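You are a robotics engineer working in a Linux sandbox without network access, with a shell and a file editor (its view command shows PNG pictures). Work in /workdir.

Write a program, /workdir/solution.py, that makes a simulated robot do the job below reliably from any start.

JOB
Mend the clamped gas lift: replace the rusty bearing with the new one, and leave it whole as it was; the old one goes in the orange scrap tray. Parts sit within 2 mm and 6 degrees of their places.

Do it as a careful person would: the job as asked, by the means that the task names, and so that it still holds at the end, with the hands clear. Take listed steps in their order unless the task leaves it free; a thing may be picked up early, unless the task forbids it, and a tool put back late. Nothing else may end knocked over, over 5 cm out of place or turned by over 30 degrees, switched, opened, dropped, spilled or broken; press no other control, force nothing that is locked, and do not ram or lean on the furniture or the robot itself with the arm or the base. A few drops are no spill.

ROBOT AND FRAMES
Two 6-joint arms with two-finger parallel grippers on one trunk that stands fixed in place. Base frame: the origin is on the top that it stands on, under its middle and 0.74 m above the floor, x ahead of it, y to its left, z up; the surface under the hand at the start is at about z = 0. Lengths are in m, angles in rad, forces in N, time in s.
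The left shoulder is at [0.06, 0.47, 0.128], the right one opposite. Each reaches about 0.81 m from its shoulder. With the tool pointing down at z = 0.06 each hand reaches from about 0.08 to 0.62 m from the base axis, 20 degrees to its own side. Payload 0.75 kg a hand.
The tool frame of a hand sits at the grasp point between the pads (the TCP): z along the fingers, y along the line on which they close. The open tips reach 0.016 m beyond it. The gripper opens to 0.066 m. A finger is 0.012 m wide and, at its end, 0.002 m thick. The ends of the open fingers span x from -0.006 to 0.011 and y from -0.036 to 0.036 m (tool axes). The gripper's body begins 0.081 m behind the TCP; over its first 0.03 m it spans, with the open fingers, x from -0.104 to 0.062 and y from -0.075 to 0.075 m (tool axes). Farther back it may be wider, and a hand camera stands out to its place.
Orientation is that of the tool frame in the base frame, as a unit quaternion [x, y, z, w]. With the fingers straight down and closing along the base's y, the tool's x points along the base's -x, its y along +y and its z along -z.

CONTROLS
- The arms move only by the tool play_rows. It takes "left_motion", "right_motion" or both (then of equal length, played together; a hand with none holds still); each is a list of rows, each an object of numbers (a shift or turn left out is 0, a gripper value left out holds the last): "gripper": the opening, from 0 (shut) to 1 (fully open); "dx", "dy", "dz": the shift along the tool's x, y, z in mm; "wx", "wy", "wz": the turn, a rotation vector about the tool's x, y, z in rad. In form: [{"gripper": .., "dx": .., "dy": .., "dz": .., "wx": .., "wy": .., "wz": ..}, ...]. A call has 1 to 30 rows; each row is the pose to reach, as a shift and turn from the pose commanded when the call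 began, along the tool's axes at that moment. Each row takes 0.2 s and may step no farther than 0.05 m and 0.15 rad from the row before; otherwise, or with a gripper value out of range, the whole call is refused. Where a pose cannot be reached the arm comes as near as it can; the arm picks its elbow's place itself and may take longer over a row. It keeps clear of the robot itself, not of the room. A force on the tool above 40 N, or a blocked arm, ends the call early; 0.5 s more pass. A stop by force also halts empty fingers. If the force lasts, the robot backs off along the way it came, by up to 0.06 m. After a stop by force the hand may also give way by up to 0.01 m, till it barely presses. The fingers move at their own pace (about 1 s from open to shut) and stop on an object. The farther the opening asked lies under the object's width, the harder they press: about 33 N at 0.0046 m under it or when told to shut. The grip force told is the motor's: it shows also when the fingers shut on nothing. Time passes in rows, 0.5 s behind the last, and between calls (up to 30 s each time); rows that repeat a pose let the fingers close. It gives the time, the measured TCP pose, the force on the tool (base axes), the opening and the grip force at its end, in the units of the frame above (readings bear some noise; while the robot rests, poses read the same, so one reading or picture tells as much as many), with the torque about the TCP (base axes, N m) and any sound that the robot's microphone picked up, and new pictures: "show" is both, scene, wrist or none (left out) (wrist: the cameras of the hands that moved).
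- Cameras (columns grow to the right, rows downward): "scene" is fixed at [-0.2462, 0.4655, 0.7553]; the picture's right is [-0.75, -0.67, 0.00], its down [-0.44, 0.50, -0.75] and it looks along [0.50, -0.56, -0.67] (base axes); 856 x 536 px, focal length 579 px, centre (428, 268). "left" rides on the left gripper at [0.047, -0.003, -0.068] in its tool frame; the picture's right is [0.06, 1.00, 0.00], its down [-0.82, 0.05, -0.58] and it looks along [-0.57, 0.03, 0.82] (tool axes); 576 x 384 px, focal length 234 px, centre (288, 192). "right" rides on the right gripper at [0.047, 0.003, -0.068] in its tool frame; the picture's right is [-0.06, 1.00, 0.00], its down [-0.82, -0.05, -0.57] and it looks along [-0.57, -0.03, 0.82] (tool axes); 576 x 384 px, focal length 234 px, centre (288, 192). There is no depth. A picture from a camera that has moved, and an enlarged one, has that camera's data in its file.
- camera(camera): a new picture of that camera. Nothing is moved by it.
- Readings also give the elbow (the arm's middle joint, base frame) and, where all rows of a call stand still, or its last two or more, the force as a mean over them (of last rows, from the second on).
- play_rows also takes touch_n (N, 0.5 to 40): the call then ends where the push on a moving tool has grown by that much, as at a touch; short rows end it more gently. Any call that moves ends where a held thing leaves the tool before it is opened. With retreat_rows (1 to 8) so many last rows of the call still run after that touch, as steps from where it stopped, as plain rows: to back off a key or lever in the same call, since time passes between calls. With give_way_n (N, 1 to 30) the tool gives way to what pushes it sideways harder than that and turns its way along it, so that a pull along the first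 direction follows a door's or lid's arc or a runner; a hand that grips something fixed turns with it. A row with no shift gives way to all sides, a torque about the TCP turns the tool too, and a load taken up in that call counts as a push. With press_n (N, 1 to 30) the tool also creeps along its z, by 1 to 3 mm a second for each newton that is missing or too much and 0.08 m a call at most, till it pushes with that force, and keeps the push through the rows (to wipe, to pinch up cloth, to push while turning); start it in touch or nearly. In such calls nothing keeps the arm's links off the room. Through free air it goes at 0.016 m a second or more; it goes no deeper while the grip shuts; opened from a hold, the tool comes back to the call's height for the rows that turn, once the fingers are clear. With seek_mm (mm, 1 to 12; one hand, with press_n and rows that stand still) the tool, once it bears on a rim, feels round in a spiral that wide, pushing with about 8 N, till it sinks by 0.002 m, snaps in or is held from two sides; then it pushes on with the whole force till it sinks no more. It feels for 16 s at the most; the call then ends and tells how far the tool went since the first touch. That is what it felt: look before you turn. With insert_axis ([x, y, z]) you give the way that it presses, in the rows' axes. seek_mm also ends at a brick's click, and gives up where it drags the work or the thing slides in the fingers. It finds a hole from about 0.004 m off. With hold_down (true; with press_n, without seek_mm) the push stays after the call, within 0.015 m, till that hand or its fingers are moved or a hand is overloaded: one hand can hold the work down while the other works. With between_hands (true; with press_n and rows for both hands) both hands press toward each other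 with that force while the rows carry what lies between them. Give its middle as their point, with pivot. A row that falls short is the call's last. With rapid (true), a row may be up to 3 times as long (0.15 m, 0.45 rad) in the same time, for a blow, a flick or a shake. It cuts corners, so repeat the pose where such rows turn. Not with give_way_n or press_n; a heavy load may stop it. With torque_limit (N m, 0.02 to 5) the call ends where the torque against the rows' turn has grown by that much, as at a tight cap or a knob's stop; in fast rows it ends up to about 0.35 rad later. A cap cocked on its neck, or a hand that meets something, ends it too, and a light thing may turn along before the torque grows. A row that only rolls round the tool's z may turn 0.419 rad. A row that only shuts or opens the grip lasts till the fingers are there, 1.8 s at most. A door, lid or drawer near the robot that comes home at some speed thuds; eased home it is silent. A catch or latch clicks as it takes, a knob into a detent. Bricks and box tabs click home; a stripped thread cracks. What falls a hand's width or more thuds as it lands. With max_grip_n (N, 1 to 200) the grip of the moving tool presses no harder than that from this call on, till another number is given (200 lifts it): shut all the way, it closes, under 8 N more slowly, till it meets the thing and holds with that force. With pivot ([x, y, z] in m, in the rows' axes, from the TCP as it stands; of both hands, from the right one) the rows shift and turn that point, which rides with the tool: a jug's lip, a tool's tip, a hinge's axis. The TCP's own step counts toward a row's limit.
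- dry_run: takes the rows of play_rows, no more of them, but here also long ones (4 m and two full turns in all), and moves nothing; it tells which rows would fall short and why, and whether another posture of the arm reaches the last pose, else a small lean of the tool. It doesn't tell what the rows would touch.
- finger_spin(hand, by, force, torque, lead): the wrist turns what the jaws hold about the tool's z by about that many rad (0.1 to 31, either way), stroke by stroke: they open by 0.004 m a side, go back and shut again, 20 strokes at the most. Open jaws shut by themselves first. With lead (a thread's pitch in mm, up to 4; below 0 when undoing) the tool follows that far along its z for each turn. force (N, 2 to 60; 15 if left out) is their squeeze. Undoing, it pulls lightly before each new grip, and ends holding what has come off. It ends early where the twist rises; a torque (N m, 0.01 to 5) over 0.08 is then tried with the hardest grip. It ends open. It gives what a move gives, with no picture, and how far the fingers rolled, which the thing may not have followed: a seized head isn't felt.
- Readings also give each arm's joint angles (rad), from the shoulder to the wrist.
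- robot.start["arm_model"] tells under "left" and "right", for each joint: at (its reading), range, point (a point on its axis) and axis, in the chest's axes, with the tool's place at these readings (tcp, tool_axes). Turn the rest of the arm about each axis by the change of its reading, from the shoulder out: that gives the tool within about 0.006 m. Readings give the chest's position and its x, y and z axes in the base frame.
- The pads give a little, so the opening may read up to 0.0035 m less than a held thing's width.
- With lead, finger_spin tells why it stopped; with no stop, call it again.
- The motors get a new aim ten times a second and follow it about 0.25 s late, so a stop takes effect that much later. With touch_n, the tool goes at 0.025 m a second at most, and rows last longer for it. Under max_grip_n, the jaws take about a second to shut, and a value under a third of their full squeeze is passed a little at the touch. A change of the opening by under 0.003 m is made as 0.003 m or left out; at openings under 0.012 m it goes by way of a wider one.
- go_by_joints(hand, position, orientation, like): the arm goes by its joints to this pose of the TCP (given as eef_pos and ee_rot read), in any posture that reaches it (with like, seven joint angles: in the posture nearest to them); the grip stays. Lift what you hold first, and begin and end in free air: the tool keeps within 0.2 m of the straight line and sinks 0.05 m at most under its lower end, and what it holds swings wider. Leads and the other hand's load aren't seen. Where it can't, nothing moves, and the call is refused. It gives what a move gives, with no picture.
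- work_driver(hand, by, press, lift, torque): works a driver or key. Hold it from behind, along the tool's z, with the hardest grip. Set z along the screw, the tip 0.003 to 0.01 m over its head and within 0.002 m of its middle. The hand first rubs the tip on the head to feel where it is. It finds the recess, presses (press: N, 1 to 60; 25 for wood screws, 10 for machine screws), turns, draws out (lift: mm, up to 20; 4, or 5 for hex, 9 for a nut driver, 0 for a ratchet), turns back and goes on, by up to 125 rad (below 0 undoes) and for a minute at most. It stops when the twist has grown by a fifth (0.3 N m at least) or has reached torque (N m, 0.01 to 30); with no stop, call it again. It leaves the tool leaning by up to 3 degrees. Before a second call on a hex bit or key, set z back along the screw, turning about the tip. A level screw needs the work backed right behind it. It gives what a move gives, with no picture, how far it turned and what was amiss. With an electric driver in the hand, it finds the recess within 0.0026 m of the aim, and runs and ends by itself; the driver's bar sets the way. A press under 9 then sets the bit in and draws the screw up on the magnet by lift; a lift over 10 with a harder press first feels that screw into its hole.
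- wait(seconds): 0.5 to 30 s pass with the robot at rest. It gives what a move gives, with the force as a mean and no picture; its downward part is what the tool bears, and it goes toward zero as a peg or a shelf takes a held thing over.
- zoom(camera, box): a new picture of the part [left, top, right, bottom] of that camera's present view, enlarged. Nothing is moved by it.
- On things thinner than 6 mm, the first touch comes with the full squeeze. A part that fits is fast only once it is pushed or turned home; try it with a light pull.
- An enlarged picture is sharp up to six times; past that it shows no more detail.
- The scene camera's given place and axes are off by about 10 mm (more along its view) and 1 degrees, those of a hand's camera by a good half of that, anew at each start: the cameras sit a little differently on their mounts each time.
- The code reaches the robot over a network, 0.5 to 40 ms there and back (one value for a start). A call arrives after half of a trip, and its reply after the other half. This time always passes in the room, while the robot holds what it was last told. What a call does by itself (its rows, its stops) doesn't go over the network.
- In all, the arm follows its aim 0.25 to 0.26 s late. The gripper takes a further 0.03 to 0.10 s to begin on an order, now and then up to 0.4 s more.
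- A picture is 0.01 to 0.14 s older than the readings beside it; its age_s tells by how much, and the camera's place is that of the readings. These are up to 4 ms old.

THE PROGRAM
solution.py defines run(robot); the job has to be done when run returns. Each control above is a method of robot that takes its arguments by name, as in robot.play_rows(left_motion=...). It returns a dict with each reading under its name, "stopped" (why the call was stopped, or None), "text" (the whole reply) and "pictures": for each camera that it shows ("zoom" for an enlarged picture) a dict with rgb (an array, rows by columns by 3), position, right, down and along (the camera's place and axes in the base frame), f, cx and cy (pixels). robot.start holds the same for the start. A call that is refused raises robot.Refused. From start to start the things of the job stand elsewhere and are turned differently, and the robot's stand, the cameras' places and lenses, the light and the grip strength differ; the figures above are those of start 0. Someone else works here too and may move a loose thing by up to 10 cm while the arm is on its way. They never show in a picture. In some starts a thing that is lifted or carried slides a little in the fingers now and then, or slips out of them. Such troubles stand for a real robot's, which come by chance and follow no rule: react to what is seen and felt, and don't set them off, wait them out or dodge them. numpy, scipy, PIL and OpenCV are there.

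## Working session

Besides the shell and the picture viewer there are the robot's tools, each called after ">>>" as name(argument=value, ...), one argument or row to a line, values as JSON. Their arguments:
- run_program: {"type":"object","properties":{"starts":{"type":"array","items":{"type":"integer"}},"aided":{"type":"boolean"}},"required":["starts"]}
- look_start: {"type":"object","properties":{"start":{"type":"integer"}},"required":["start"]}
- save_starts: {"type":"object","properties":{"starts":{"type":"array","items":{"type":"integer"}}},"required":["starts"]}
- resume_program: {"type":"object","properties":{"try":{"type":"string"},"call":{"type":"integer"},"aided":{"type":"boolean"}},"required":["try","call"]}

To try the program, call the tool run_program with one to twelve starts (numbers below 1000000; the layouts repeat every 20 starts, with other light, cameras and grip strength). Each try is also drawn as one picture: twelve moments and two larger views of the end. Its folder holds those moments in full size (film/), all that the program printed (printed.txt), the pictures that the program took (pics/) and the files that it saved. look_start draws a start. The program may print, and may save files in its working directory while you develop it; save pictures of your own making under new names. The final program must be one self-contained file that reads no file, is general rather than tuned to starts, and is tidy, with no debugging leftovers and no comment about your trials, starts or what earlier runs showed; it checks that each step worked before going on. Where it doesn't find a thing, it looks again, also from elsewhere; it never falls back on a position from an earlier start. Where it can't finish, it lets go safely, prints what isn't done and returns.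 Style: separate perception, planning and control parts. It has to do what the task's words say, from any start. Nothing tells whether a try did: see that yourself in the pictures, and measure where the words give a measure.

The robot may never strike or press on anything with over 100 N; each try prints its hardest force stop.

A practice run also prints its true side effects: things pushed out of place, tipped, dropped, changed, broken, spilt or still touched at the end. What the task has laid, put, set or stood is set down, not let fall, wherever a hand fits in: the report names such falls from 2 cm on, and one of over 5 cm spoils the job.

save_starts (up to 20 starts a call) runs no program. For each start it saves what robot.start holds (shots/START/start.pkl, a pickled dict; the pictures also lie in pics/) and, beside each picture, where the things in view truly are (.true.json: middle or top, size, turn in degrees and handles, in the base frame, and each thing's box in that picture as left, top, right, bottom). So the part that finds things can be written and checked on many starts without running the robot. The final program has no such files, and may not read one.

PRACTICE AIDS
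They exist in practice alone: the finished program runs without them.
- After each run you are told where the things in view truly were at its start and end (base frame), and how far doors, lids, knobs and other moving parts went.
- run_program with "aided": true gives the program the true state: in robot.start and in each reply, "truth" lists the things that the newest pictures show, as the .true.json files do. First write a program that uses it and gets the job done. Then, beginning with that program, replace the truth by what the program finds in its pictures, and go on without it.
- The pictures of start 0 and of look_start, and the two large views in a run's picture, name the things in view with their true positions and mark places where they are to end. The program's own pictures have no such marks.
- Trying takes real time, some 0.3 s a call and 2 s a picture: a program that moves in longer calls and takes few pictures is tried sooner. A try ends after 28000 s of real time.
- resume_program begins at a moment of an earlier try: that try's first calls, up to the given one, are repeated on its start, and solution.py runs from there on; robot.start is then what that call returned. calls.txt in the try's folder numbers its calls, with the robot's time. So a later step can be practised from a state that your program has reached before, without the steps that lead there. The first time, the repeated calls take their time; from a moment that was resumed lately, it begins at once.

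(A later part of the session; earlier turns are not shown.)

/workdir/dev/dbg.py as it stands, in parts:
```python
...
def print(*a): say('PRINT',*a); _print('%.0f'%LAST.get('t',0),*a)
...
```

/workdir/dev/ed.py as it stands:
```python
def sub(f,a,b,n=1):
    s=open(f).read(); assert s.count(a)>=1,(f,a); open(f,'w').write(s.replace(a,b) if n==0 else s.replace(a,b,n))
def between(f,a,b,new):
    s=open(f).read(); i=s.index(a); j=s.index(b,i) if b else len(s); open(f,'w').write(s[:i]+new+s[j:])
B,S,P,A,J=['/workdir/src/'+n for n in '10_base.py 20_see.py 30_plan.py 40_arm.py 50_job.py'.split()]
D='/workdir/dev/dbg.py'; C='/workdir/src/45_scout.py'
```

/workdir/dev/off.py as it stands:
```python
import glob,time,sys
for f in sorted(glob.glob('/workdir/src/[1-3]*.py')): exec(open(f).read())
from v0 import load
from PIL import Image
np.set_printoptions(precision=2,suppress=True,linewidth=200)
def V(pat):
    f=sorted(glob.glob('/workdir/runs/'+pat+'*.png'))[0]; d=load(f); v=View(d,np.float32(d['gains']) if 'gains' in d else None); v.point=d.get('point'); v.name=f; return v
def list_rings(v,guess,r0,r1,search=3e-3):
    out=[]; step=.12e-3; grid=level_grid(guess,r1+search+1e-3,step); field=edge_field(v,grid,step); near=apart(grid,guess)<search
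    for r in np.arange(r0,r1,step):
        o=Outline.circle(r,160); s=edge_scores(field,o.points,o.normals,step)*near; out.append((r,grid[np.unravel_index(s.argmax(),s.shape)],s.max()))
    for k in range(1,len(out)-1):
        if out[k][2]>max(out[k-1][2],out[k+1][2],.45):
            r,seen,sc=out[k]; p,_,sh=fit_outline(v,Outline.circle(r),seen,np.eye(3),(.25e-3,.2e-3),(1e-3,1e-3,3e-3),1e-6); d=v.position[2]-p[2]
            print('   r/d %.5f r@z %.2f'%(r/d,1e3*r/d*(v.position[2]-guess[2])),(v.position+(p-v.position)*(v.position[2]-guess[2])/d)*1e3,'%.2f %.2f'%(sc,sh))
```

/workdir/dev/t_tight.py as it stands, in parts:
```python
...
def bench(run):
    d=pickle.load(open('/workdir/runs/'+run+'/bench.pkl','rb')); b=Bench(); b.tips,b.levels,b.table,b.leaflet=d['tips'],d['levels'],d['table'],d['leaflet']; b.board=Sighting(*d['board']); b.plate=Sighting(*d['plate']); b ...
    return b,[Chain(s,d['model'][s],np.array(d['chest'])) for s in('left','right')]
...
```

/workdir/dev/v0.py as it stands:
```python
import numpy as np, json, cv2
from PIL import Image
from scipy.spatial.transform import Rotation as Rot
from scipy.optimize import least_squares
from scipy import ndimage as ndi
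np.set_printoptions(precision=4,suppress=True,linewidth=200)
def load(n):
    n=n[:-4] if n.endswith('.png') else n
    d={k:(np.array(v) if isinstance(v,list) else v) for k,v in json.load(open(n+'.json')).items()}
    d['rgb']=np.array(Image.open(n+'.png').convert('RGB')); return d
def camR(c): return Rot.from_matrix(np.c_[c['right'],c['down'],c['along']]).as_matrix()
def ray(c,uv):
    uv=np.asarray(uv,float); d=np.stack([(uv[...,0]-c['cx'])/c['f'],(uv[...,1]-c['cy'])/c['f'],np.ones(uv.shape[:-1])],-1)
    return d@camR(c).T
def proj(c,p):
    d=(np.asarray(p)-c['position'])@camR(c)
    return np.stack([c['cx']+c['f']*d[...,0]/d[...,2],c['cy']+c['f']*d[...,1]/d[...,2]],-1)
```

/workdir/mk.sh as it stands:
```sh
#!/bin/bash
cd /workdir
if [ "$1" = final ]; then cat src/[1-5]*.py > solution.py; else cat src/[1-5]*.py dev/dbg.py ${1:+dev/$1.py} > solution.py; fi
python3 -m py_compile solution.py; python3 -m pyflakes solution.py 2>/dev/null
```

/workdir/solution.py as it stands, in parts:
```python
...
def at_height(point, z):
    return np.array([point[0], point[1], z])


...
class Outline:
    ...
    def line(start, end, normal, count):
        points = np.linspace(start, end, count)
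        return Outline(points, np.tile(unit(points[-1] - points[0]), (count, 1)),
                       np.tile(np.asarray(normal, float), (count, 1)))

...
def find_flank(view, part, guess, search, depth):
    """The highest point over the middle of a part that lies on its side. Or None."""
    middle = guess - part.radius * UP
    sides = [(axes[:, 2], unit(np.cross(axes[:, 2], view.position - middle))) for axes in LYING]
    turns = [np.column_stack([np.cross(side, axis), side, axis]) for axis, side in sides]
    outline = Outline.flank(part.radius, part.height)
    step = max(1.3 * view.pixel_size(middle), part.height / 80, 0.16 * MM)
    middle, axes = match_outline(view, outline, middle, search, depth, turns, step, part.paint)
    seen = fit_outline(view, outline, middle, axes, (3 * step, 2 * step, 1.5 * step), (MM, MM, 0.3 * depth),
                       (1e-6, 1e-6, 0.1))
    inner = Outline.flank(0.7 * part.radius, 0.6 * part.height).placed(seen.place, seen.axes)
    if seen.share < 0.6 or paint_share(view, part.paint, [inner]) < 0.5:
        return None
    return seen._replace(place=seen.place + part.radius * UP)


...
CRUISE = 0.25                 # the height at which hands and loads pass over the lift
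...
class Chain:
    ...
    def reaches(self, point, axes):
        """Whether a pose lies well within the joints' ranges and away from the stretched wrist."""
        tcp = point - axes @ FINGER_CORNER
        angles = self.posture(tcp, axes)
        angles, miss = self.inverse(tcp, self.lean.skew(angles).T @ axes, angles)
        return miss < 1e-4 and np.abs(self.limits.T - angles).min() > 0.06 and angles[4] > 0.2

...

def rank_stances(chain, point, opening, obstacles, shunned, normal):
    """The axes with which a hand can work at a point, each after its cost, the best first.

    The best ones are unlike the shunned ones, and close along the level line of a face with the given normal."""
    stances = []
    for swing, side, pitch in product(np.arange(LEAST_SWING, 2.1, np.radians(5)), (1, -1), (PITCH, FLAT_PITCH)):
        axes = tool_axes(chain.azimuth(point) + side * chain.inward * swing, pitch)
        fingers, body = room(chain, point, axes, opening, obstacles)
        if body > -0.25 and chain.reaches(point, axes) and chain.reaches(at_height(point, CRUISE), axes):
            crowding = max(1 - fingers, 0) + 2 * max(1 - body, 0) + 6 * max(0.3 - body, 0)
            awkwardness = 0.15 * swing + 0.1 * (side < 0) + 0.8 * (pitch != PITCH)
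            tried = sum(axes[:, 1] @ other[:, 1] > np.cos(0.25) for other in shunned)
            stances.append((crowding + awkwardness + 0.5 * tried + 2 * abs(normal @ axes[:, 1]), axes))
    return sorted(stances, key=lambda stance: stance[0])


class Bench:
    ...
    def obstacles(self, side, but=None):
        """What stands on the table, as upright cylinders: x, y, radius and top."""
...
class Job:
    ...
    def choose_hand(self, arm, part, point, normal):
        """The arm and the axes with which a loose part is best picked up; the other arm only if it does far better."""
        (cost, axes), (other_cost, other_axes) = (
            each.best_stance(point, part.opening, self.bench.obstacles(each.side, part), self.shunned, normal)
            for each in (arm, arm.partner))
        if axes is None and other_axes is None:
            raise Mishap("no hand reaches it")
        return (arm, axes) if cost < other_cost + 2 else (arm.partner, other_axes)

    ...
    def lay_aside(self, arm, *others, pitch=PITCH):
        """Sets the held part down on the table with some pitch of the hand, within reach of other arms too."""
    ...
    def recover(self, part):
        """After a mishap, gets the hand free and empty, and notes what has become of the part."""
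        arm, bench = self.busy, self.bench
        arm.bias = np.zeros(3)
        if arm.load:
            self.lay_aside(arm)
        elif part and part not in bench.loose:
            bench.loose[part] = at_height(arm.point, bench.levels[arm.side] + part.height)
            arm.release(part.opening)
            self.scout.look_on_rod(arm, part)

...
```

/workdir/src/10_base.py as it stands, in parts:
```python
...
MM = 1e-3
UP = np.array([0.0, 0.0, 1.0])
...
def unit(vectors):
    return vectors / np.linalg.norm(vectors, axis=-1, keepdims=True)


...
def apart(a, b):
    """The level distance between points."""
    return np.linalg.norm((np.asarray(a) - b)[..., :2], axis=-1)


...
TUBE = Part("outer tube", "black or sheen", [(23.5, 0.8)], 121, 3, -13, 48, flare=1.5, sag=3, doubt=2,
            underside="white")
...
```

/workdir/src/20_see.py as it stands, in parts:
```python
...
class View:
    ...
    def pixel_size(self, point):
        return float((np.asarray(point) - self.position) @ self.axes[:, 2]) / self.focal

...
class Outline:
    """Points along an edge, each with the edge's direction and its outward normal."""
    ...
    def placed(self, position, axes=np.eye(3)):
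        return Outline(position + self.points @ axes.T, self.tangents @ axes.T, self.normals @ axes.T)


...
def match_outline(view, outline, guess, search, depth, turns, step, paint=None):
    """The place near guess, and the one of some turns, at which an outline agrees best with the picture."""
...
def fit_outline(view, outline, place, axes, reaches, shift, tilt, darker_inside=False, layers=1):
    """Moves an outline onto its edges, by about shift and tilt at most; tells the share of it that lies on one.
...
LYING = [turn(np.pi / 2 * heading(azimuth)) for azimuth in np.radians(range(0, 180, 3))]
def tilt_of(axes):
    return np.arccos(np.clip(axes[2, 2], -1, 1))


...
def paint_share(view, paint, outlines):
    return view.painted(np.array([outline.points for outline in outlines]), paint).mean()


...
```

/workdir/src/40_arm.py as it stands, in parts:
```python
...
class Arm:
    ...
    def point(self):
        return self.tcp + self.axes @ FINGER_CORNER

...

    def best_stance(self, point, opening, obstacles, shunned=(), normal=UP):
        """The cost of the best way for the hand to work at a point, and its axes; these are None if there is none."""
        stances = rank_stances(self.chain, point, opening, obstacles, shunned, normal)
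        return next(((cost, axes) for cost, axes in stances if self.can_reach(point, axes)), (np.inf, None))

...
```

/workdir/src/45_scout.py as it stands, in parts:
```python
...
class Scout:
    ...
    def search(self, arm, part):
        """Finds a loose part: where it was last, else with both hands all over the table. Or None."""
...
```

View /workdir/m.png

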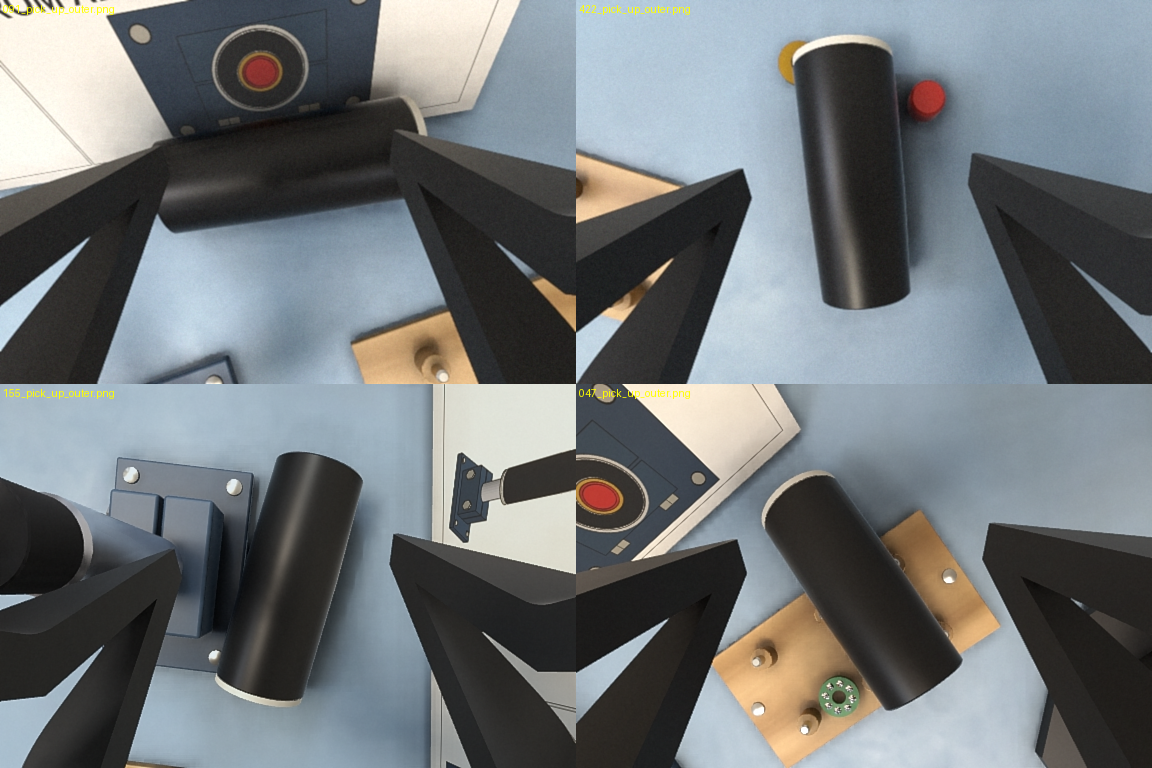

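```bash
cd /workdir/dev; cat > t_flank.py <<'E'
exec(open('/workdir/dev/off.py').read())
import re
def flank(view,part,guess,search,depth,tilt,reaches=(3,2,1.5),radius=None):
    middle = guess - part.radius * UP
    sides = [(axes[:, 2], unit(np.cross(axes[:, 2], view.position - middle))) for axes in LYING]
    turns = [np.column_stack([np.cross(side, axis), side, axis]) for axis, side in sides]
    outline = Outline.flank(radius or part.radius, part.height)
    step = max(1.3 * view.pixel_size(middle), part.height / 80, 0.16 * MM)
    m, axes = match_outline(view, outline, middle, search, depth, turns, step, part.paint)
    seen = fit_outline(view, outline, m, axes, [r*step for r in reaches], (MM, MM, 0.3 * depth),(tilt, tilt, 0.1))
    inner = Outline.flank(0.7 * part.radius, 0.6 * part.height).placed(seen.place, seen.axes)
    return '%s t%3.0f sh %.2f p %.2f'%(np.round(seen.place*1e3+[0,0,25]),np.degrees(tilt_of(seen.axes)),seen.share,paint_share(view, part.paint, [inner]))
for run in sorted(glob.glob('/workdir/runs/047_start*')):
    L=open(run+'/log.txt').read().split('\n'); n=0
    for a,b in zip(L,L[1:]):
        if 'find_part outer' in b and '0.030 0.020' in b and 'tilt 0.0' not in b and 'tilt 180' not in b:
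            n+=1
            if n>4: break
            k=int(re.search(r'pic (\d+)',a)[1]); g=np.array(re.search(r'tube \[(.*?)\]',b)[1].split(),float)*1e-3
            v=V(run.split('/')[-1]+'/%03d_'%k)
            print(run[-3:],k,flank(v,TUBE,g,.03,.02,1e-6),'|',flank(v,TUBE,g,.03,.02,.1),'|',flank(v,TUBE,g,.03,.02,.1,(4,3,2,1.5)))
E
python3 t_flank.py
```

```text
220 69 [ 437. -314.   41.] t 90 sh 0.99 p 0.98 | [ 437. -314.   41.] t 93 sh 0.98 p 0.98 | [ 437. -313.   41.] t 93 sh 0.98 p 0.98
220 82 [ 323. -387.   44.] t 90 sh 0.98 p 0.97 | [ 322. -387.   43.] t 86 sh 0.99 p 0.97 | [ 323. -388.   43.] t 86 sh 0.79 p 0.98
220 168 [ 445. -160.   62.] t 90 sh 0.67 p 0.45 | [ 445. -159.   64.] t 97 sh 0.62 p 0.43 | [ 445. -159.   65.] t 97 sh 0.64 p 0.44
220 423 [ 501. -518.   44.] t 90 sh 0.94 p 1.00 | [ 501. -519.   45.] t 85 sh 0.99 p 1.00 | [ 502. -519.   45.] t 85 sh 0.99 p 1.00
335 91 [ 434. -236.   49.] t 90 sh 0.66 p 1.00 | [ 434. -235.   48.] t 94 sh 0.70 p 1.00 | [ 434. -235.   47.] t 93 sh 0.67 p 1.00
335 97 [ 432. -236.   41.] t 90 sh 0.73 p 1.00 | [ 432. -236.   41.] t 91 sh 0.75 p 1.00 | [ 432. -236.   41.] t 92 sh 0.76 p 0.99
335 103 [ 432. -236.   46.] t 90 sh 0.78 p 1.00 | [ 432. -236.   46.] t 92 sh 0.76 p 1.00 | [ 432. -236.   51.] t 99 sh 0.65 p 1.00
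335 112 [ 404. -229.   49.] t 90 sh 0.83 p 1.00 | [ 403. -230.   47.] t 93 sh 0.92 p 1.00 | [ 404. -230.   47.] t 94 sh 0.91 p 1.00
348 155 [315. -99.  44.] t 90 sh 0.54 p 1.00 | [314. -99.  44.] t 95 sh 0.31 p 1.00 | [315. -99.  44.] t 94 sh 0.46 p 1.00
348 410 [ 326. -100.   41.] t 90 sh 0.42 p 0.99 | [ 326. -101.   40.] t 93 sh 0.41 p 1.00 | [ 326. -100.   40.] t 91 sh 0.40 p 1.00
348 540 [313. -99.  48.] t 90 sh 0.72 p 1.00 | [ 313. -101.   44.] t 95 sh 0.41 p 1.00 | [ 312. -101.   43.] t 94 sh 0.51 p 1.00
348 1171 [ 444. -220.   73.] t 90 sh 0.63 p 0.71 | [ 444. -219.   76.] t 96 sh 0.64 p 0.74 | [ 444. -220.   75.] t 97 sh 0.61 p 0.73
349 47 [ 245. -333.   54.] t 90 sh 0.53 p 1.00 | [ 246. -333.   55.] t 99 sh 0.60 p 1.00 | [ 246. -334.   55.] t100 sh 0.49 p 1.00
349 52 [ 246. -335.   54.] t 90 sh 0.59 p 1.00 | [ 247. -335.   56.] t100 sh 0.65 p 1.00 | [ 247. -336.   56.] t101 sh 0.61 p 1.00
349 57 [ 255. -333.   56.] t 90 sh 0.68 p 0.98 | [ 256. -333.   56.] t 97 sh 0.41 p 0.99 | [ 256. -334.   56.] t 97 sh 0.60 p 0.98
349 63 [ 245. -334.   54.] t 90 sh 0.43 p 1.00 | [ 246. -334.   55.] t100 sh 0.62 p 1.00 | [ 246. -335.   56.] t101 sh 0.41 p 1.00
353 71 [ 438. -295.   47.] t 90 sh 0.98 p 0.97 | [ 438. -295.   48.] t 94 sh 0.98 p 0.97 | [ 438. -295.   48.] t 93 sh 0.99 p 0.97
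353 84 [ 362. -352.   44.] t 90 sh 0.95 p 0.96 | [ 361. -352.   44.] t 86 sh 0.98 p 0.97 | [ 362. -352.   43.] t 87 sh 1.00 p 0.97
353 120 [ 458. -593.   50.] t 90 sh 0.89 p 1.00 | [ 457. -594.   50.] t 94 sh 0.99 p 1.00 | [ 458. -594.   51.] t 94 sh 0.98 p 1.00
353 133 [ 364. -350.   44.] t 90 sh 0.96 p 0.97 | [ 363. -350.   44.] t 86 sh 0.98 p 0.97 | [ 364. -350.   43.] t 86 sh 0.99 p 0.97
373 50 [ 305. -434.   40.] t 90 sh 0.98 p 1.00 | [ 305. -434.   40.] t 86 sh 0.99 p 1.00 | [ 305. -434.   40.] t 87 sh 0.99 p 1.00
373 78 [ 126. -309.   49.] t 90 sh 0.80 p 1.00 | [ 124. -311.   42.] t 86 sh 0.12 p 0.99 | [ 125. -309.   46.] t 86 sh 0.91 p 0.99
373 88 [ 123. -305.   49.] t 90 sh 0.83 p 0.98 | [ 123. -306.   46.] t 86 sh 0.78 p 0.98 | [ 121. -307.   39.] t 87 sh 0.20 p 0.98
373 98 [ 122. -303.   48.] t 90 sh 0.85 p 0.99 | [ 122. -304.   46.] t 87 sh 0.93 p 0.99 | [ 121. -304.   43.] t 87 sh 0.59 p 0.99
```

```bash
cd /workdir/dev; cat > t_flank2.py <<'E'
exec(open('/workdir/dev/t_flank.py').read().split("for run in")[0])
for run in sorted(glob.glob('/workdir/runs/047_start*'))+sorted(glob.glob('/workdir/runs/046_start*')):
    L=open(run+'/log.txt').read().split('\n'); n=0; T=None; seen=set()
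    for a,b in zip(L,L[1:]):
        m=re.search(r'T outer tube \[(.*?)\]',a)
        if m: T=np.array(m[1].split(','),float)
        if 'find_part outer' in b and '0.077 0.015' in b and 'tilt 90' in b and 'pic' in a:
            k=int(re.search(r'pic (\d+)',a)[1]); g=np.array(re.search(r'tube \[(.*?)\]',b)[1].split(),float)*1e-3
            p=np.array(re.search(r'<\[(.*?)\]',b)[1].split(),float)*1e-3
            key=tuple(np.round(p[:2]/.03))
            if key in seen: continue
            seen.add(key)
            v=V(run.split('/')[-1]+'/%03d_'%k)
            print(run[-12:],k,flank(v,TUBE,g,.077,.015,1e-6),'TRUE' if apart(p,T)<.03 else 'false')
E
python3 t_flank2.py | cut -c1-90
```

```text
047_start220 46 [ 440. -316.   33.] t 90 sh 0.73 p 1.00 TRUE
047_start220 52 [ 441. -135.   35.] t 90 sh 0.68 p 0.76 false
047_start220 68 [ 436. -308.   34.] t 90 sh 0.94 p 0.97 TRUE
047_start220 81 [ 321. -387.   35.] t 90 sh 0.94 p 0.99 TRUE
047_start220 142 [ 331. -184.   53.] t 90 sh 0.64 p 1.00 false
047_start220 146 [ 431. -159.   80.] t 90 sh 0.78 p 0.85 false
047_start220 212 [ 298. -177.   25.] t 90 sh 0.69 p 1.00 false
047_start220 281 [ 440. -141.   41.] t 90 sh 0.64 p 0.87 false
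047_start220 412 [ 503. -529.   33.] t 90 sh 0.81 p 1.00 TRUE
047_start220 422 [ 500. -516.   36.] t 90 sh 0.93 p 1.00 TRUE
047_start335 44 [ 425. -226.   30.] t 90 sh 0.78 p 1.00 TRUE
047_start335 78 [ 420. -267.   65.] t 90 sh 0.70 p 0.85 false
047_start335 87 [ 471. -191.   45.] t 90 sh 0.63 p 0.80 false
047_start335 108 [ 464. -246.   51.] t 90 sh 0.86 p 0.98 false
047_start335 111 [ 393. -228.   30.] t 90 sh 0.96 p 1.00 TRUE
047_start335 196 [ 330. -479.   30.] t 90 sh 0.96 p 0.96 TRUE
047_start335 211 [ 347. -480.   28.] t 90 sh 1.00 p 1.00 TRUE
047_start335 233 [ 552. -549.   48.] t 90 sh 0.66 p 1.00 false
047_start335 239 [ 551. -301.   39.] t 90 sh 0.64 p 1.00 false
047_start335 311 [ 605. -611.   48.] t 90 sh 0.58 p 1.00 false
047_start335 345 [ 561. -607.   55.] t 90 sh 0.60 p 0.99 false
047_start335 367 [ 491. -226.   40.] t 90 sh 0.66 p 0.56 false
047_start335 383 [ 499. -388.   44.] t 90 sh 0.62 p 1.00 false
047_start348 50 [320. -94.  39.] t 90 sh 0.96 p 0.98 TRUE
047_start348 57 [325. -98.  45.] t 90 sh 0.35 p 0.99 TRUE
047_start348 69 [ 105. -187.   70.] t 90 sh 0.60 p 1.00 false
047_start348 237 [342. -62.  59.] t 90 sh 0.62 p 0.65 false
047_start348 255 [ 548. -409.   61.] t 90 sh 0.81 p 1.00 false
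047_start348 774 [ 464. -246.   40.] t 90 sh 0.64 p 0.94 false
047_start348 874 [ 8. 26. 19.] t 90 sh 0.61 p 0.98 false
047_start348 1033 [ 468. -242.   27.] t 90 sh 0.63 p 0.87 false
047_start348 1055 [179. -31.  45.] t 90 sh 0.67 p 1.00 false
047_start348 1074 [ 321. -111.   41.] t 90 sh 0.61 p 0.76 TRUE
047_start348 1077 [48. 16. 38.] t 90 sh 0.59 p 1.00 false
047_start348 1476 [ 208. -208.   46.] t 90 sh 0.58 p 1.00 false
047_start348 1480 [ 593. -308.   41.] t 90 sh 0.64 p 1.00 false
047_start348 1523 [ 583. -266.   67.] t 90 sh 0.60 p 1.00 false
047_start348 1786 [507. -43.  35.] t 90 sh 0.64 p 0.99 false
047_start348 1792 [ 484. -217.   62.] t 90 sh 0.78 p 0.85 false
047_start348 2447 [ 508. -247.   36.] t 90 sh 0.68 p 0.90 false
047_start348 2469 [404. -66.  39.] t 90 sh 0.60 p 1.00 false
047_start348 2475 [261.  -3.  58.] t 90 sh 0.64 p 1.00 false
047_start348 2485 [514.  65.  48.] t 90 sh 0.62 p 0.92 false
047_start348 2491 [589. 233.  33.] t 90 sh 0.60 p 1.00 false
047_start348 2541 [313. -95.  43.] t 90 sh 0.48 p 1.00 false
047_start348 2603 [134. 327.  68.] t 90 sh 0.63 p 1.00 false
047_start348 2616 [127. 478.  27.] t 90 sh 0.65 p 1.00 false
047_start348 2628 [-40. 327.  31.] t 90 sh 0.62 p 1.00 false
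047_start348 2656 [-34. 448.  29.] t 90 sh 0.61 p 1.00 false
047_start348 2703 [ 27. 320.  59.] t 90 sh 0.69 p 1.00 false
047_start348 2713 [-79. 364.  35.] t 90 sh 0.61 p 1.00 false
047_start348 2735 [ 20. 315.  70.] t 90 sh 0.68 p 1.00 false
047_start348 2747 [-29. 508.  28.] t 90 sh 0.71 p 1.00 false
047_start348 2772 [106. 515.  35.] t 90 sh 0.61 p 1.00 false
047_start348 2797 [226. 396.  71.] t 90 sh 0.62 p 1.00 false
047_start348 2856 [363. 426.  62.] t 90 sh 0.61 p 1.00 false
047_start348 2872 [614. 631.  38.] t 90 sh 0.63 p 1.00 false
047_start348 2885 [508. 394.  34.] t 90 sh 0.66 p 1.00 false
047_start348 2891 [577. 551.  66.] t 90 sh 0.61 p 1.00 false
047_start348 2913 [625. 797.  43.] t 90 sh 0.65 p 1.00 false
047_start348 2919 [465. 423.  30.] t 90 sh 0.56 p 1.00 false
047_start348 2935 [581. 583.  35.] t 90 sh 0.61 p 1.00 false
047_start348 2994 [301. 687.  66.] t 90 sh 0.61 p 1.00 false
047_start348 3038 [257. 759.  60.] t 90 sh 0.63 p 1.00 false
047_start349 42 [ 253. -342.   55.] t 90 sh 0.87 p 0.98 TRUE
047_start353 45 [ 446. -299.   34.] t 90 sh 0.86 p 1.00 TRUE
047_start353 83 [ 364. -356.   36.] t 90 sh 0.94 p 0.97 TRUE
047_start353 94 [ 454. -612.   32.] t 90 sh 0.78 p 1.00 TRUE
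047_start353 499 [ 672. -305.   31.] t 90 sh 1.00 p 0.97 TRUE
047_start353 596 [277.  -1.  54.] t 90 sh 0.70 p 0.80 false
047_start353 627 [-79. -33.  59.] t 90 sh 0.63 p 1.00 false
047_start353 677 [480.  14.  66.] t 90 sh 0.65 p 0.70 false
047_start353 680 [479.  23.  66.] t 90 sh 0.72 p 0.74 false
047_start353 718 [465.   3.  12.] t 90 sh 0.62 p 0.52 false
047_start353 849 [  6. -27.  30.] t 90 sh 0.70 p 1.00 false
047_start353 927 [562. 313.  48.] t 90 sh 0.63 p 1.00 false
047_start353 958 [559. 321.  71.] t 90 sh 0.62 p 1.00 false
047_start353 1061 [ 69. 540.  32.] t 90 sh 0.61 p 0.69 false
047_start353 1374 [-4. 17. 18.] t 90 sh 0.67 p 0.87 false
047_start353 1677 [462.  20.  13.] t 90 sh 0.75 p 0.56 false
047_start353 1783 [-63. 390.  50.] t 90 sh 0.64 p 1.00 false
047_start353 2202 [ 677. -317.   34.] t 90 sh 0.89 p 0.99 TRUE
047_start373 45 [ 319. -437.   35.] t 90 sh 1.00 p 1.00 TRUE
047_start373 49 [ 307. -433.   38.] t 90 sh 0.95 p 1.00 TRUE
047_start373 64 [ 123. -334.   35.] t 90 sh 0.96 p 1.00 TRUE
047_start373 71 [ 158. -479.   26.] t 90 sh 0.60 p 1.00 falseTraceback (most recent call last):
  File "/workdir/dev/t_flank2.py", line 3, in <module>
    L=open(run+'/log.txt').read().split('\n'); n=0; T=None; seen=set()
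      ~~~~^^^^^^^^^^^^^^^^
FileNotFoundError: [Errno 2] No such file or directory: '/workdir/runs/046_start353/log.txt'
```

```bash
cd /workdir/dev; python3 - <<'E'
s=open('t_flank.py').read()
s=s.replace("""    return '%s t%3.0f sh %.2f p %.2f'%(""","""    outer = Outline.flank(1.3 * part.radius, 1.2 * part.height).placed(seen.place, seen.axes)
    return 'o %.2f '%paint_share(view, part.paint, [outer])+'%s t%3.0f sh %.2f p %.2f'%(""").replace(""",'|',flank(v,TUBE,g,.03,.02,.1),'|',flank(v,TUBE,g,.03,.02,.1,(4,3,2,1.5))""","")
open('t_flank.py','w').write(s)
s=open('t_flank2.py').read().replace("+sorted(glob.glob('/workdir/runs/046_start*'))","")
open('t_flank2.py','w').write(s)
E
python3 t_flank.py | awk '{printf "%s:%s o%s sh%s p%s | ",$1,$2,$4,$(NF-2),$NF}'; echo; python3 t_flank2.py > /tmp/f2.txt; grep TRUE /tmp/f2.txt | awk '{printf "o%s sh%s p%s | ",$4,$(NF-3),$(NF-1)}'; echo; echo FALSE; grep false /tmp/f2.txt | awk '$(NF-1)>0.88{printf "o%s sh%s | ",$4,$(NF-3)}'
```

```text
220:69 o0.00 sh0.99 p0.98 | 220:82 o0.26 sh0.98 p0.97 | 220:168 o0.20 sh0.67 p0.45 | 220:423 o0.12 sh0.94 p1.00 | 335:91 o0.52 sh0.66 p1.00 | 335:97 o0.50 sh0.73 p1.00 | 335:103 o0.56 sh0.78 p1.00 | 335:112 o0.32 sh0.83 p1.00 | 348:155 o0.54 sh0.54 p1.00 | 348:410 o0.45 sh0.42 p0.99 | 348:540 o0.26 sh0.72 p1.00 | 348:1171 o0.40 sh0.63 p0.71 | 349:47 o0.05 sh0.53 p1.00 | 349:52 o0.07 sh0.59 p1.00 | 349:57 o0.02 sh0.68 p0.98 | 349:63 o0.04 sh0.43 p1.00 | 353:71 o0.00 sh0.98 p0.97 | 353:84 o0.00 sh0.95 p0.96 | 353:120 o0.00 sh0.89 p1.00 | 353:133 o0.21 sh0.96 p0.97 | 373:50 o0.27 sh0.98 p1.00 | 373:78 o0.33 sh0.80 p1.00 | 373:88 o0.25 sh0.83 p0.98 | 373:98 o0.35 sh0.85 p0.99 | 
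o0.29 sh0.73 p1.00 | o0.00 sh0.94 p0.97 | o0.35 sh0.94 p0.99 | o0.35 sh0.81 p1.00 | o0.26 sh0.93 p1.00 | o0.46 sh0.78 p1.00 | o0.35 sh0.96 p1.00 | o0.34 sh0.96 p0.96 | o0.41 sh1.00 p1.00 | o0.32 sh0.96 p0.98 | o0.39 sh0.35 p0.99 | o0.48 sh0.61 p0.76 | o0.02 sh0.87 p0.98 | o0.16 sh0.86 p1.00 | o0.18 sh0.94 p0.97 | o0.51 sh0.78 p1.00 | o0.24 sh1.00 p0.97 | o0.32 sh0.89 p0.99 | o0.36 sh1.00 p1.00 | o0.33 sh0.95 p1.00 | o0.24 sh0.96 p1.00 | 
FALSE
o0.49 sh0.64 | o0.59 sh0.69 | o0.10 sh0.86 | o0.58 sh0.66 | o0.60 sh0.64 | o0.41 sh0.58 | o0.59 sh0.60 | o0.48 sh0.62 | o0.49 sh0.60 | o0.94 sh0.81 | o0.35 sh0.64 | o0.61 sh0.61 | o0.61 sh0.67 | o0.52 sh0.59 | o0.59 sh0.58 | o0.66 sh0.64 | o0.49 sh0.60 | o0.48 sh0.64 | o0.47 sh0.68 | o0.57 sh0.60 | o0.65 sh0.64 | o0.17 sh0.62 | o0.41 sh0.60 | o0.72 sh0.48 | o0.60 sh0.63 | o0.46 sh0.65 | o0.74 sh0.62 | o0.90 sh0.61 | o0.61 sh0.69 | o0.61 sh0.61 | o0.60 sh0.68 | o0.89 sh0.71 | o0.54 sh0.61 | o0.60 sh0.62 | o0.42 sh0.61 | o0.41 sh0.63 | o0.57 sh0.66 | o0.41 sh0.61 | o0.49 sh0.65 | o0.74 sh0.56 | o0.42 sh0.61 | o0.41 sh0.61 | o0.42 sh0.63 | o0.47 sh0.63 | o0.47 sh0.70 | o0.57 sh0.63 | o0.49 sh0.62 | o0.76 sh0.64 | o0.46 sh0.60 | 
```

```bash
cd /workdir; python3 - <<'E'
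import sys; sys.path.insert(0,'/workdir/dev')
from ed import *
sub(S,"""    if seen.share < 0.6 or paint_share(view, part.paint, [inner]) < 0.5:
""","""    least_paint, least_rim = (0.88, 0.4) if part is TUBE else (0.5, 0.6)
    if seen.share < least_rim or paint_share(view, part.paint, [inner]) < least_paint:
""")
sub(P,"""def rank_stances(chain, point, opening, obstacles, shunned, normal):
    \"\"\"The axes with which a hand can work at a point, each after its cost, the best first.

    The best ones are unlike the shunned ones, and close along the level line of a face with the given normal.\"\"\"
""","""def rank_stances(chain, point, opening, obstacles, shunned, normal, most_askew):
    \"\"\"The axes with which a hand can work at a point, each after its cost, the best first.

    The best ones are unlike the shunned ones, and close along the level line of a face with the given normal;
    most_askew limits the sine of the angle from that line.\"\"\"
""")
sub(P,"""        if body > -0.25 and chain.reaches(point, axes) and chain.reaches(at_height(point, CRUISE), axes):
""","""        askew = abs(normal @ axes[:, 1])
        if askew <= most_askew and body > -0.25 and all(chain.reaches(at_height(point, z), axes)
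                                                        for z in (point[2], CRUISE)):
""")
sub(P,"2 * abs(normal @ axes[:, 1]), axes))","2 * askew, axes))")
sub(A,"shunned=(), normal=UP):","shunned=(), normal=UP, most_askew=1):")
sub(A,"obstacles, shunned, normal)\n","obstacles, shunned, normal, most_askew)\n")
sub(J,"""            each.best_stance(point, part.opening, self.bench.obstacles(each.side, part), self.shunned, normal)
            for each in (arm, arm.partner))
""","""            each.best_stance(point, part.opening, self.bench.obstacles(each.side, part), self.shunned, normal,
                             0.35 if part is TUBE else 1) for each in (arm, arm.partner))
""")
sub(J,"""        if arm.load:
            self.lay_aside(arm)
        elif part""","""        if arm.load:
            arm.hang += arm.load.height / 8  # it may have slid down in the fingers
            self.lay_aside(arm)
        elif part""")
E
./mk.sh; awk 'length>120' solution.py | head -3 | cut -c1-60; grep -n "Part(\|def grip" -A1 src/40_arm.py | head
```

```text
    json.dump(dict(position=view.position.tolist(),right=vie
    if isinstance(x,Sighting): return f'<{mm(x.place)} tilt 
    if isinstance(x,np.ndarray): return str(mm(x)) if x.shap
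207:    def grip(self, part):
208-        self.play([self.commanded] * 4, 0, max_grip_n=part.squeeze)
```

>>> run_program(
  starts=[220,401,402,403,404,405,406,407,408,409,410,411],
  aided=true,
)

```text
start 220: the program ran to its end; ended at 917 s after 589 calls; force stops 0; side effects: none; picture: runs/048_start220/film.png
truly, at the start (base frame, m): new bearing middle [0.23, -0.131, 0.01], turned -106.0 degrees; outer tube middle [0.25, 0.05, 0.133], turned -90.0 degrees; brass washer middle [0.25, 0.05, 0.196], turned -90.0 degrees; retaining cap middle [0.25, 0.05, 0.207], turned -90.0 degrees; orange scrap tray top [0.119, 0.151, 0.004], turned -100.0 degrees; leaflet middle [0.475, -0.024, 0.133], turned -74.0 degrees; orange scrap tray middle [0.119, 0.151, 0.014], turned -100.0 degrees
truly, at the end (base frame, m): outer tube middle [0.25, 0.051, 0.133], turned -91.0 degrees; brass washer middle [0.25, 0.05, 0.196], turned -112.0 degrees; retaining cap middle [0.25, 0.05, 0.207], turned -91.0 degrees; rusty bearing middle [0.113, 0.144, 0.008], turned -104.0 degrees; orange scrap tray top [0.119, 0.147, 0.004], turned -100.0 degrees
190 Trying to take off the outer tube: something is in the way
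200 Trying to take off the outer tube: something is in the way
530 Trying to put on the thrust washer: it has slipped out of the fingers
771 Trying to put on the brass washer: it isn't where it should be
917 The lift is mended, and the rusty bearing lies in the tray.
917 END cpu 53

start 401: the program ran to its end; ended at 901 s after 587 calls; force stops 0; side effects: none; picture: runs/048_start401/film.png
truly, at the start (base frame, m): new bearing middle [0.284, -0.262, 0.01], turned -87.0 degrees; outer tube middle [0.3, -0.1, 0.133], turned -90.0 degrees; brass washer middle [0.3, -0.1, 0.196], turned -90.0 degrees; retaining cap middle [0.3, -0.1, 0.207], turned -90.0 degrees; orange scrap tray top [0.225, 0.099, 0.004], turned -59.0 degrees
truly, at the end (base frame, m): outer tube middle [0.3, -0.1, 0.133], turned -102.0 degrees; brass washer middle [0.3, -0.1, 0.196], turned -80.0 degrees; retaining cap middle [0.3, -0.1, 0.207], turned -108.0 degrees; rusty bearing middle [0.228, 0.097, 0.008], turned -85.0 degrees; orange scrap tray top [0.226, 0.097, 0.004], turned -59.0 degrees
239 Trying to take off the cushion ring: it has slipped out of the fingers
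525 Trying to put on the thrust washer: it has slipped out of the fingers
900 The lift is mended, and the rusty bearing lies in the tray.
900 END cpu 46

start 402: the program ran to its end; ended at 858 s after 582 calls; force stops 0; side effects: none; picture: runs/048_start402/film.png
truly, at the start (base frame, m): new bearing middle [0.205, -0.21, 0.022], turned -90.0 degrees; outer tube middle [0.25, -0.05, 0.133], turned -90.0 degrees; brass washer middle [0.25, -0.05, 0.196], turned -90.0 degrees; retaining cap middle [0.25, -0.05, 0.207], turned -90.0 degrees; orange scrap tray top [0.203, 0.181, 0.004], turned -62.0 degrees; leaflet middle [0.477, -0.002, 0.133], turned -98.0 degrees
truly, at the end (base frame, m): outer tube middle [0.25, -0.049, 0.133], turned -94.0 degrees; brass washer middle [0.25, -0.05, 0.196], turned -73.0 degrees; retaining cap middle [0.25, -0.05, 0.207], turned -96.0 degrees; rusty bearing middle [0.2, 0.17, 0.008], turned -90.0 degrees; orange scrap tray top [0.203, 0.177, 0.004], turned -62.0 degrees; orange scrap tray middle [0.203, 0.177, 0.014], turned -62.0 degrees
503 Trying to put on the cushion ring: it isn't where it should be
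571 Trying to put on the cushion ring: it doesn't sit in its place
858 The lift is mended, and the rusty bearing lies in the tray.
858 END cpu 45

start 403: the program ran to its end; ended at 928 s after 586 calls; force stops 0; side effects: none; picture: runs/048_start403/film.png
truly, at the start (base frame, m): new bearing middle [0.287, -0.206, 0.015], turned -99.0 degrees; outer tube middle [0.3, 0.0, 0.133], turned -90.0 degrees; brass washer middle [0.3, 0.0, 0.196], turned -90.0 degrees; retaining cap middle [0.3, 0.0, 0.207], turned -90.0 degrees; orange scrap tray top [0.316, 0.17, 0.004], turned -65.0 degrees; leaflet middle [0.562, -0.053, 0.133], turned -91.0 degrees
truly, at the end (base frame, m): outer tube middle [0.3, 0.001, 0.133], turned -94.0 degrees; brass washer middle [0.3, 0.0, 0.196], turned -90.0 degrees; retaining cap middle [0.3, 0.0, 0.207], turned -96.0 degrees; rusty bearing middle [0.321, 0.167, 0.008], turned -64.0 degrees; orange scrap tray top [0.318, 0.169, 0.004], turned -65.0 degrees; orange scrap tray middle [0.318, 0.169, 0.014], turned -65.0 degrees
239 Trying to take off the cushion ring: it has slipped out of the fingers
928 The lift is mended, and the rusty bearing lies in the tray.
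928 END cpu 64

start 404: the program ran to its end; ended at 796 s after 517 calls; force stops 0; side effects: none; picture: runs/048_start404/film.png
truly, at the start (base frame, m): new bearing middle [0.255, -0.21, 0.022], turned -90.0 degrees; outer tube middle [0.3, -0.05, 0.133], turned -90.0 degrees; brass washer middle [0.3, -0.05, 0.196], turned -90.0 degrees; retaining cap middle [0.3, -0.05, 0.207], turned -90.0 degrees; orange scrap tray top [0.184, 0.046, 0.004], turned -64.0 degrees
truly, at the end (base frame, m): outer tube middle [0.3, -0.05, 0.133], turned -90.0 degrees; brass washer middle [0.3, -0.05, 0.196], turned -77.0 degrees; retaining cap middle [0.3, -0.05, 0.207], turned -99.0 degrees; rusty bearing middle [0.182, 0.04, 0.008], turned -95.0 degrees; orange scrap tray top [0.184, 0.045, 0.004], turned -64.0 degrees
796 The lift is mended, and the rusty bearing lies in the tray.
796 END cpu 39

start 405: the program ran to its end; ended at 758 s after 497 calls; force stops 0; side effects: none; picture: runs/048_start405/film.png
truly, at the start (base frame, m): new bearing middle [0.29, -0.226, 0.01], turned -79.0 degrees; outer tube middle [0.3, -0.05, 0.133], turned -90.0 degrees; brass washer middle [0.3, -0.05, 0.196], turned -90.0 degrees; retaining cap middle [0.3, -0.05, 0.207], turned -90.0 degrees; orange scrap tray top [0.198, 0.138, 0.004], turned -59.0 degrees; leaflet middle [0.522, -0.037, 0.133], turned -73.0 degrees
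truly, at the end (base frame, m): outer tube middle [0.3, -0.049, 0.133], turned -98.0 degrees; brass washer middle [0.3, -0.05, 0.196], turned -99.0 degrees; retaining cap middle [0.3, -0.05, 0.207], turned -98.0 degrees; rusty bearing middle [0.202, 0.135, 0.008], turned -96.0 degrees; orange scrap tray top [0.2, 0.134, 0.004], turned -59.0 degrees
758 The lift is mended, and the rusty bearing lies in the tray.
758 END cpu 40

start 406: the program ran to its end; ended at 931 s after 599 calls; force stops 0; side effects: none; picture: runs/048_start406/film.png
truly, at the start (base frame, m): new bearing middle [0.283, -0.155, 0.01], turned -91.0 degrees; outer tube middle [0.3, 0.0, 0.133], turned -90.0 degrees; brass washer middle [0.3, 0.0, 0.196], turned -90.0 degrees; retaining cap middle [0.3, 0.0, 0.207], turned -90.0 degrees; orange scrap tray top [0.285, 0.257, 0.004], turned -117.0 degrees; orange scrap tray middle [0.285, 0.257, 0.014], turned -117.0 degrees
truly, at the end (base frame, m): outer tube middle [0.3, 0.001, 0.133], turned -98.0 degrees; brass washer middle [0.3, 0.0, 0.196], turned -94.0 degrees; retaining cap middle [0.3, 0.0, 0.207], turned -97.0 degrees; rusty bearing middle [0.285, 0.253, 0.008], turned -62.0 degrees; orange scrap tray top [0.286, 0.256, 0.004], turned -116.0 degrees; orange scrap tray middle [0.286, 0.256, 0.014], turned -116.0 degrees; leaflet middle [0.55, 0.12, 0.133], turned -102.0 degrees
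234 Trying to take off the cushion ring: it has slipped out of the fingers
260 Trying to take off the cushion ring: it has slipped out of the fingers
334 Trying to take off the thrust washer: it has slipped out of the fingers
508 Trying to put on the new bearing: it has slipped out of the fingers
931 The lift is mended, and the rusty bearing lies in the tray.
931 END cpu 47

start 407: the program ran to its end; ended at 1130 s after 725 calls; force stops 0; side effects: none; picture: runs/048_start407/film.png
truly, at the start (base frame, m): new bearing middle [0.229, -0.306, 0.01], turned -103.0 degrees; outer tube middle [0.25, -0.1, 0.133], turned -90.0 degrees; brass washer middle [0.25, -0.1, 0.196], turned -90.0 degrees; retaining cap middle [0.25, -0.1, 0.207], turned -90.0 degrees; orange scrap tray top [0.203, 0.033, 0.004], turned -97.0 degrees
truly, at the end (base frame, m): outer tube middle [0.25, -0.099, 0.133], turned -143.0 degrees; brass washer middle [0.25, -0.1, 0.196], turned -74.0 degrees; retaining cap middle [0.25, -0.1, 0.207], turned -96.0 degrees; rusty bearing middle [0.204, 0.03, 0.008], turned -93.0 degrees; orange scrap tray top [0.204, 0.031, 0.004], turned -97.0 degrees
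465 Trying to put on the thrust washer: it has slipped out of the fingers
632 Trying to put on the outer tube: it doesn't sit squarely in the fingers
637 Trying to put on the outer tube: it has slipped out of the fingers
988 Trying to put on the brass washer: it has slipped out of the fingers
1130 The lift is mended, and the rusty bearing lies in the tray.
1130 END cpu 76

start 408: the program ran to its end; ended at 796 s after 517 calls; force stops 0; side effects: none; picture: runs/048_start408/film.png
truly, at the start (base frame, m): new bearing middle [0.228, -0.312, 0.01], turned -87.0 degrees; outer tube middle [0.25, -0.1, 0.133], turned -90.0 degrees; brass washer middle [0.25, -0.1, 0.196], turned -90.0 degrees; retaining cap middle [0.25, -0.1, 0.207], turned -90.0 degrees; orange scrap tray top [0.279, 0.156, 0.004], turned -102.0 degrees; leaflet middle [0.5, -0.134, 0.133], turned -81.0 degrees
truly, at the end (base frame, m): outer tube middle [0.25, -0.1, 0.133], turned -97.0 degrees; brass washer middle [0.25, -0.1, 0.196], turned -75.0 degrees; retaining cap middle [0.25, -0.1, 0.207], turned -96.0 degrees; rusty bearing middle [0.281, 0.15, 0.008], turned -78.0 degrees; orange scrap tray top [0.28, 0.155, 0.004], turned -102.0 degrees; leaflet middle [0.5, -0.134, 0.133], turned -81.0 degrees; orange scrap tray middle [0.28, 0.155, 0.014], turned -102.0 degrees
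796 The lift is mended, and the rusty bearing lies in the tray.
796 END cpu 38

start 409: the program ran to its end; ended at 779 s after 506 calls; force stops 0; side effects: none; picture: runs/048_start409/film.png
truly, at the start (base frame, m): new bearing middle [0.207, -0.285, 0.01], turned -85.0 degrees; outer tube middle [0.25, -0.1, 0.133], turned -90.0 degrees; brass washer middle [0.25, -0.1, 0.196], turned -90.0 degrees; retaining cap middle [0.25, -0.1, 0.207], turned -90.0 degrees; orange scrap tray top [0.202, 0.073, 0.004], turned -118.0 degrees; leaflet middle [0.427, -0.147, 0.133], turned -88.0 degrees
truly, at the end (base frame, m): outer tube middle [0.251, -0.1, 0.133], turned -90.0 degrees; brass washer middle [0.25, -0.1, 0.196], turned -76.0 degrees; retaining cap middle [0.25, -0.1, 0.207], turned -97.0 degrees; rusty bearing middle [0.204, 0.068, 0.008], turned -88.0 degrees; orange scrap tray top [0.202, 0.071, 0.004], turned -118.0 degrees; leaflet middle [0.427, -0.147, 0.133], turned -88.0 degrees
778 The lift is mended, and the rusty bearing lies in the tray.
778 END cpu 37

start 410: the program ran to its end; ended at 812 s after 525 calls; force stops 0; side effects: none; picture: runs/048_start410/film.png
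truly, at the start (base frame, m): new bearing middle [0.273, -0.175, 0.01], turned -72.0 degrees; outer tube middle [0.3, 0.0, 0.133], turned -90.0 degrees; brass washer middle [0.3, 0.0, 0.196], turned -90.0 degrees; retaining cap middle [0.3, 0.0, 0.207], turned -90.0 degrees; orange scrap tray top [0.271, 0.154, 0.004], turned -123.0 degrees; orange scrap tray middle [0.271, 0.154, 0.014], turned -123.0 degrees
truly, at the end (base frame, m): outer tube middle [0.3, 0.001, 0.133], turned -96.0 degrees; brass washer middle [0.3, 0.0, 0.196], turned -72.0 degrees; retaining cap middle [0.3, 0.0, 0.207], turned -97.0 degrees; rusty bearing middle [0.275, 0.149, 0.008], turned -78.0 degrees; orange scrap tray top [0.272, 0.153, 0.004], turned -123.0 degrees; orange scrap tray middle [0.272, 0.153, 0.014], turned -123.0 degrees
92 Trying to take off the retaining cap: it has slipped out of the fingers
582 Trying to put on the cushion ring: it has slipped out of the fingers
812 The lift is mended, and the rusty bearing lies in the tray.
812 END cpu 46

start 411: the program ran to its end; ended at 773 s after 504 calls; force stops 0; side effects: none; picture: runs/048_start411/film.png
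truly, at the start (base frame, m): new bearing middle [0.284, -0.3, 0.01], turned -84.0 degrees; outer tube middle [0.3, -0.1, 0.133], turned -90.0 degrees; brass washer middle [0.3, -0.1, 0.196], turned -90.0 degrees; retaining cap middle [0.3, -0.1, 0.207], turned -90.0 degrees; orange scrap tray top [0.158, 0.138, 0.004], turned -105.0 degrees
truly, at the end (base frame, m): outer tube middle [0.3, -0.1, 0.133], turned -82.0 degrees; brass washer middle [0.3, -0.1, 0.196], turned -82.0 degrees; retaining cap middle [0.3, -0.1, 0.207], turned -102.0 degrees; rusty bearing middle [0.156, 0.135, 0.008], turned -96.0 degrees; orange scrap tray top [0.155, 0.137, 0.004], turned -105.0 degrees
773 The lift is mended, and the rusty bearing lies in the tray.
773 END cpu 38
```

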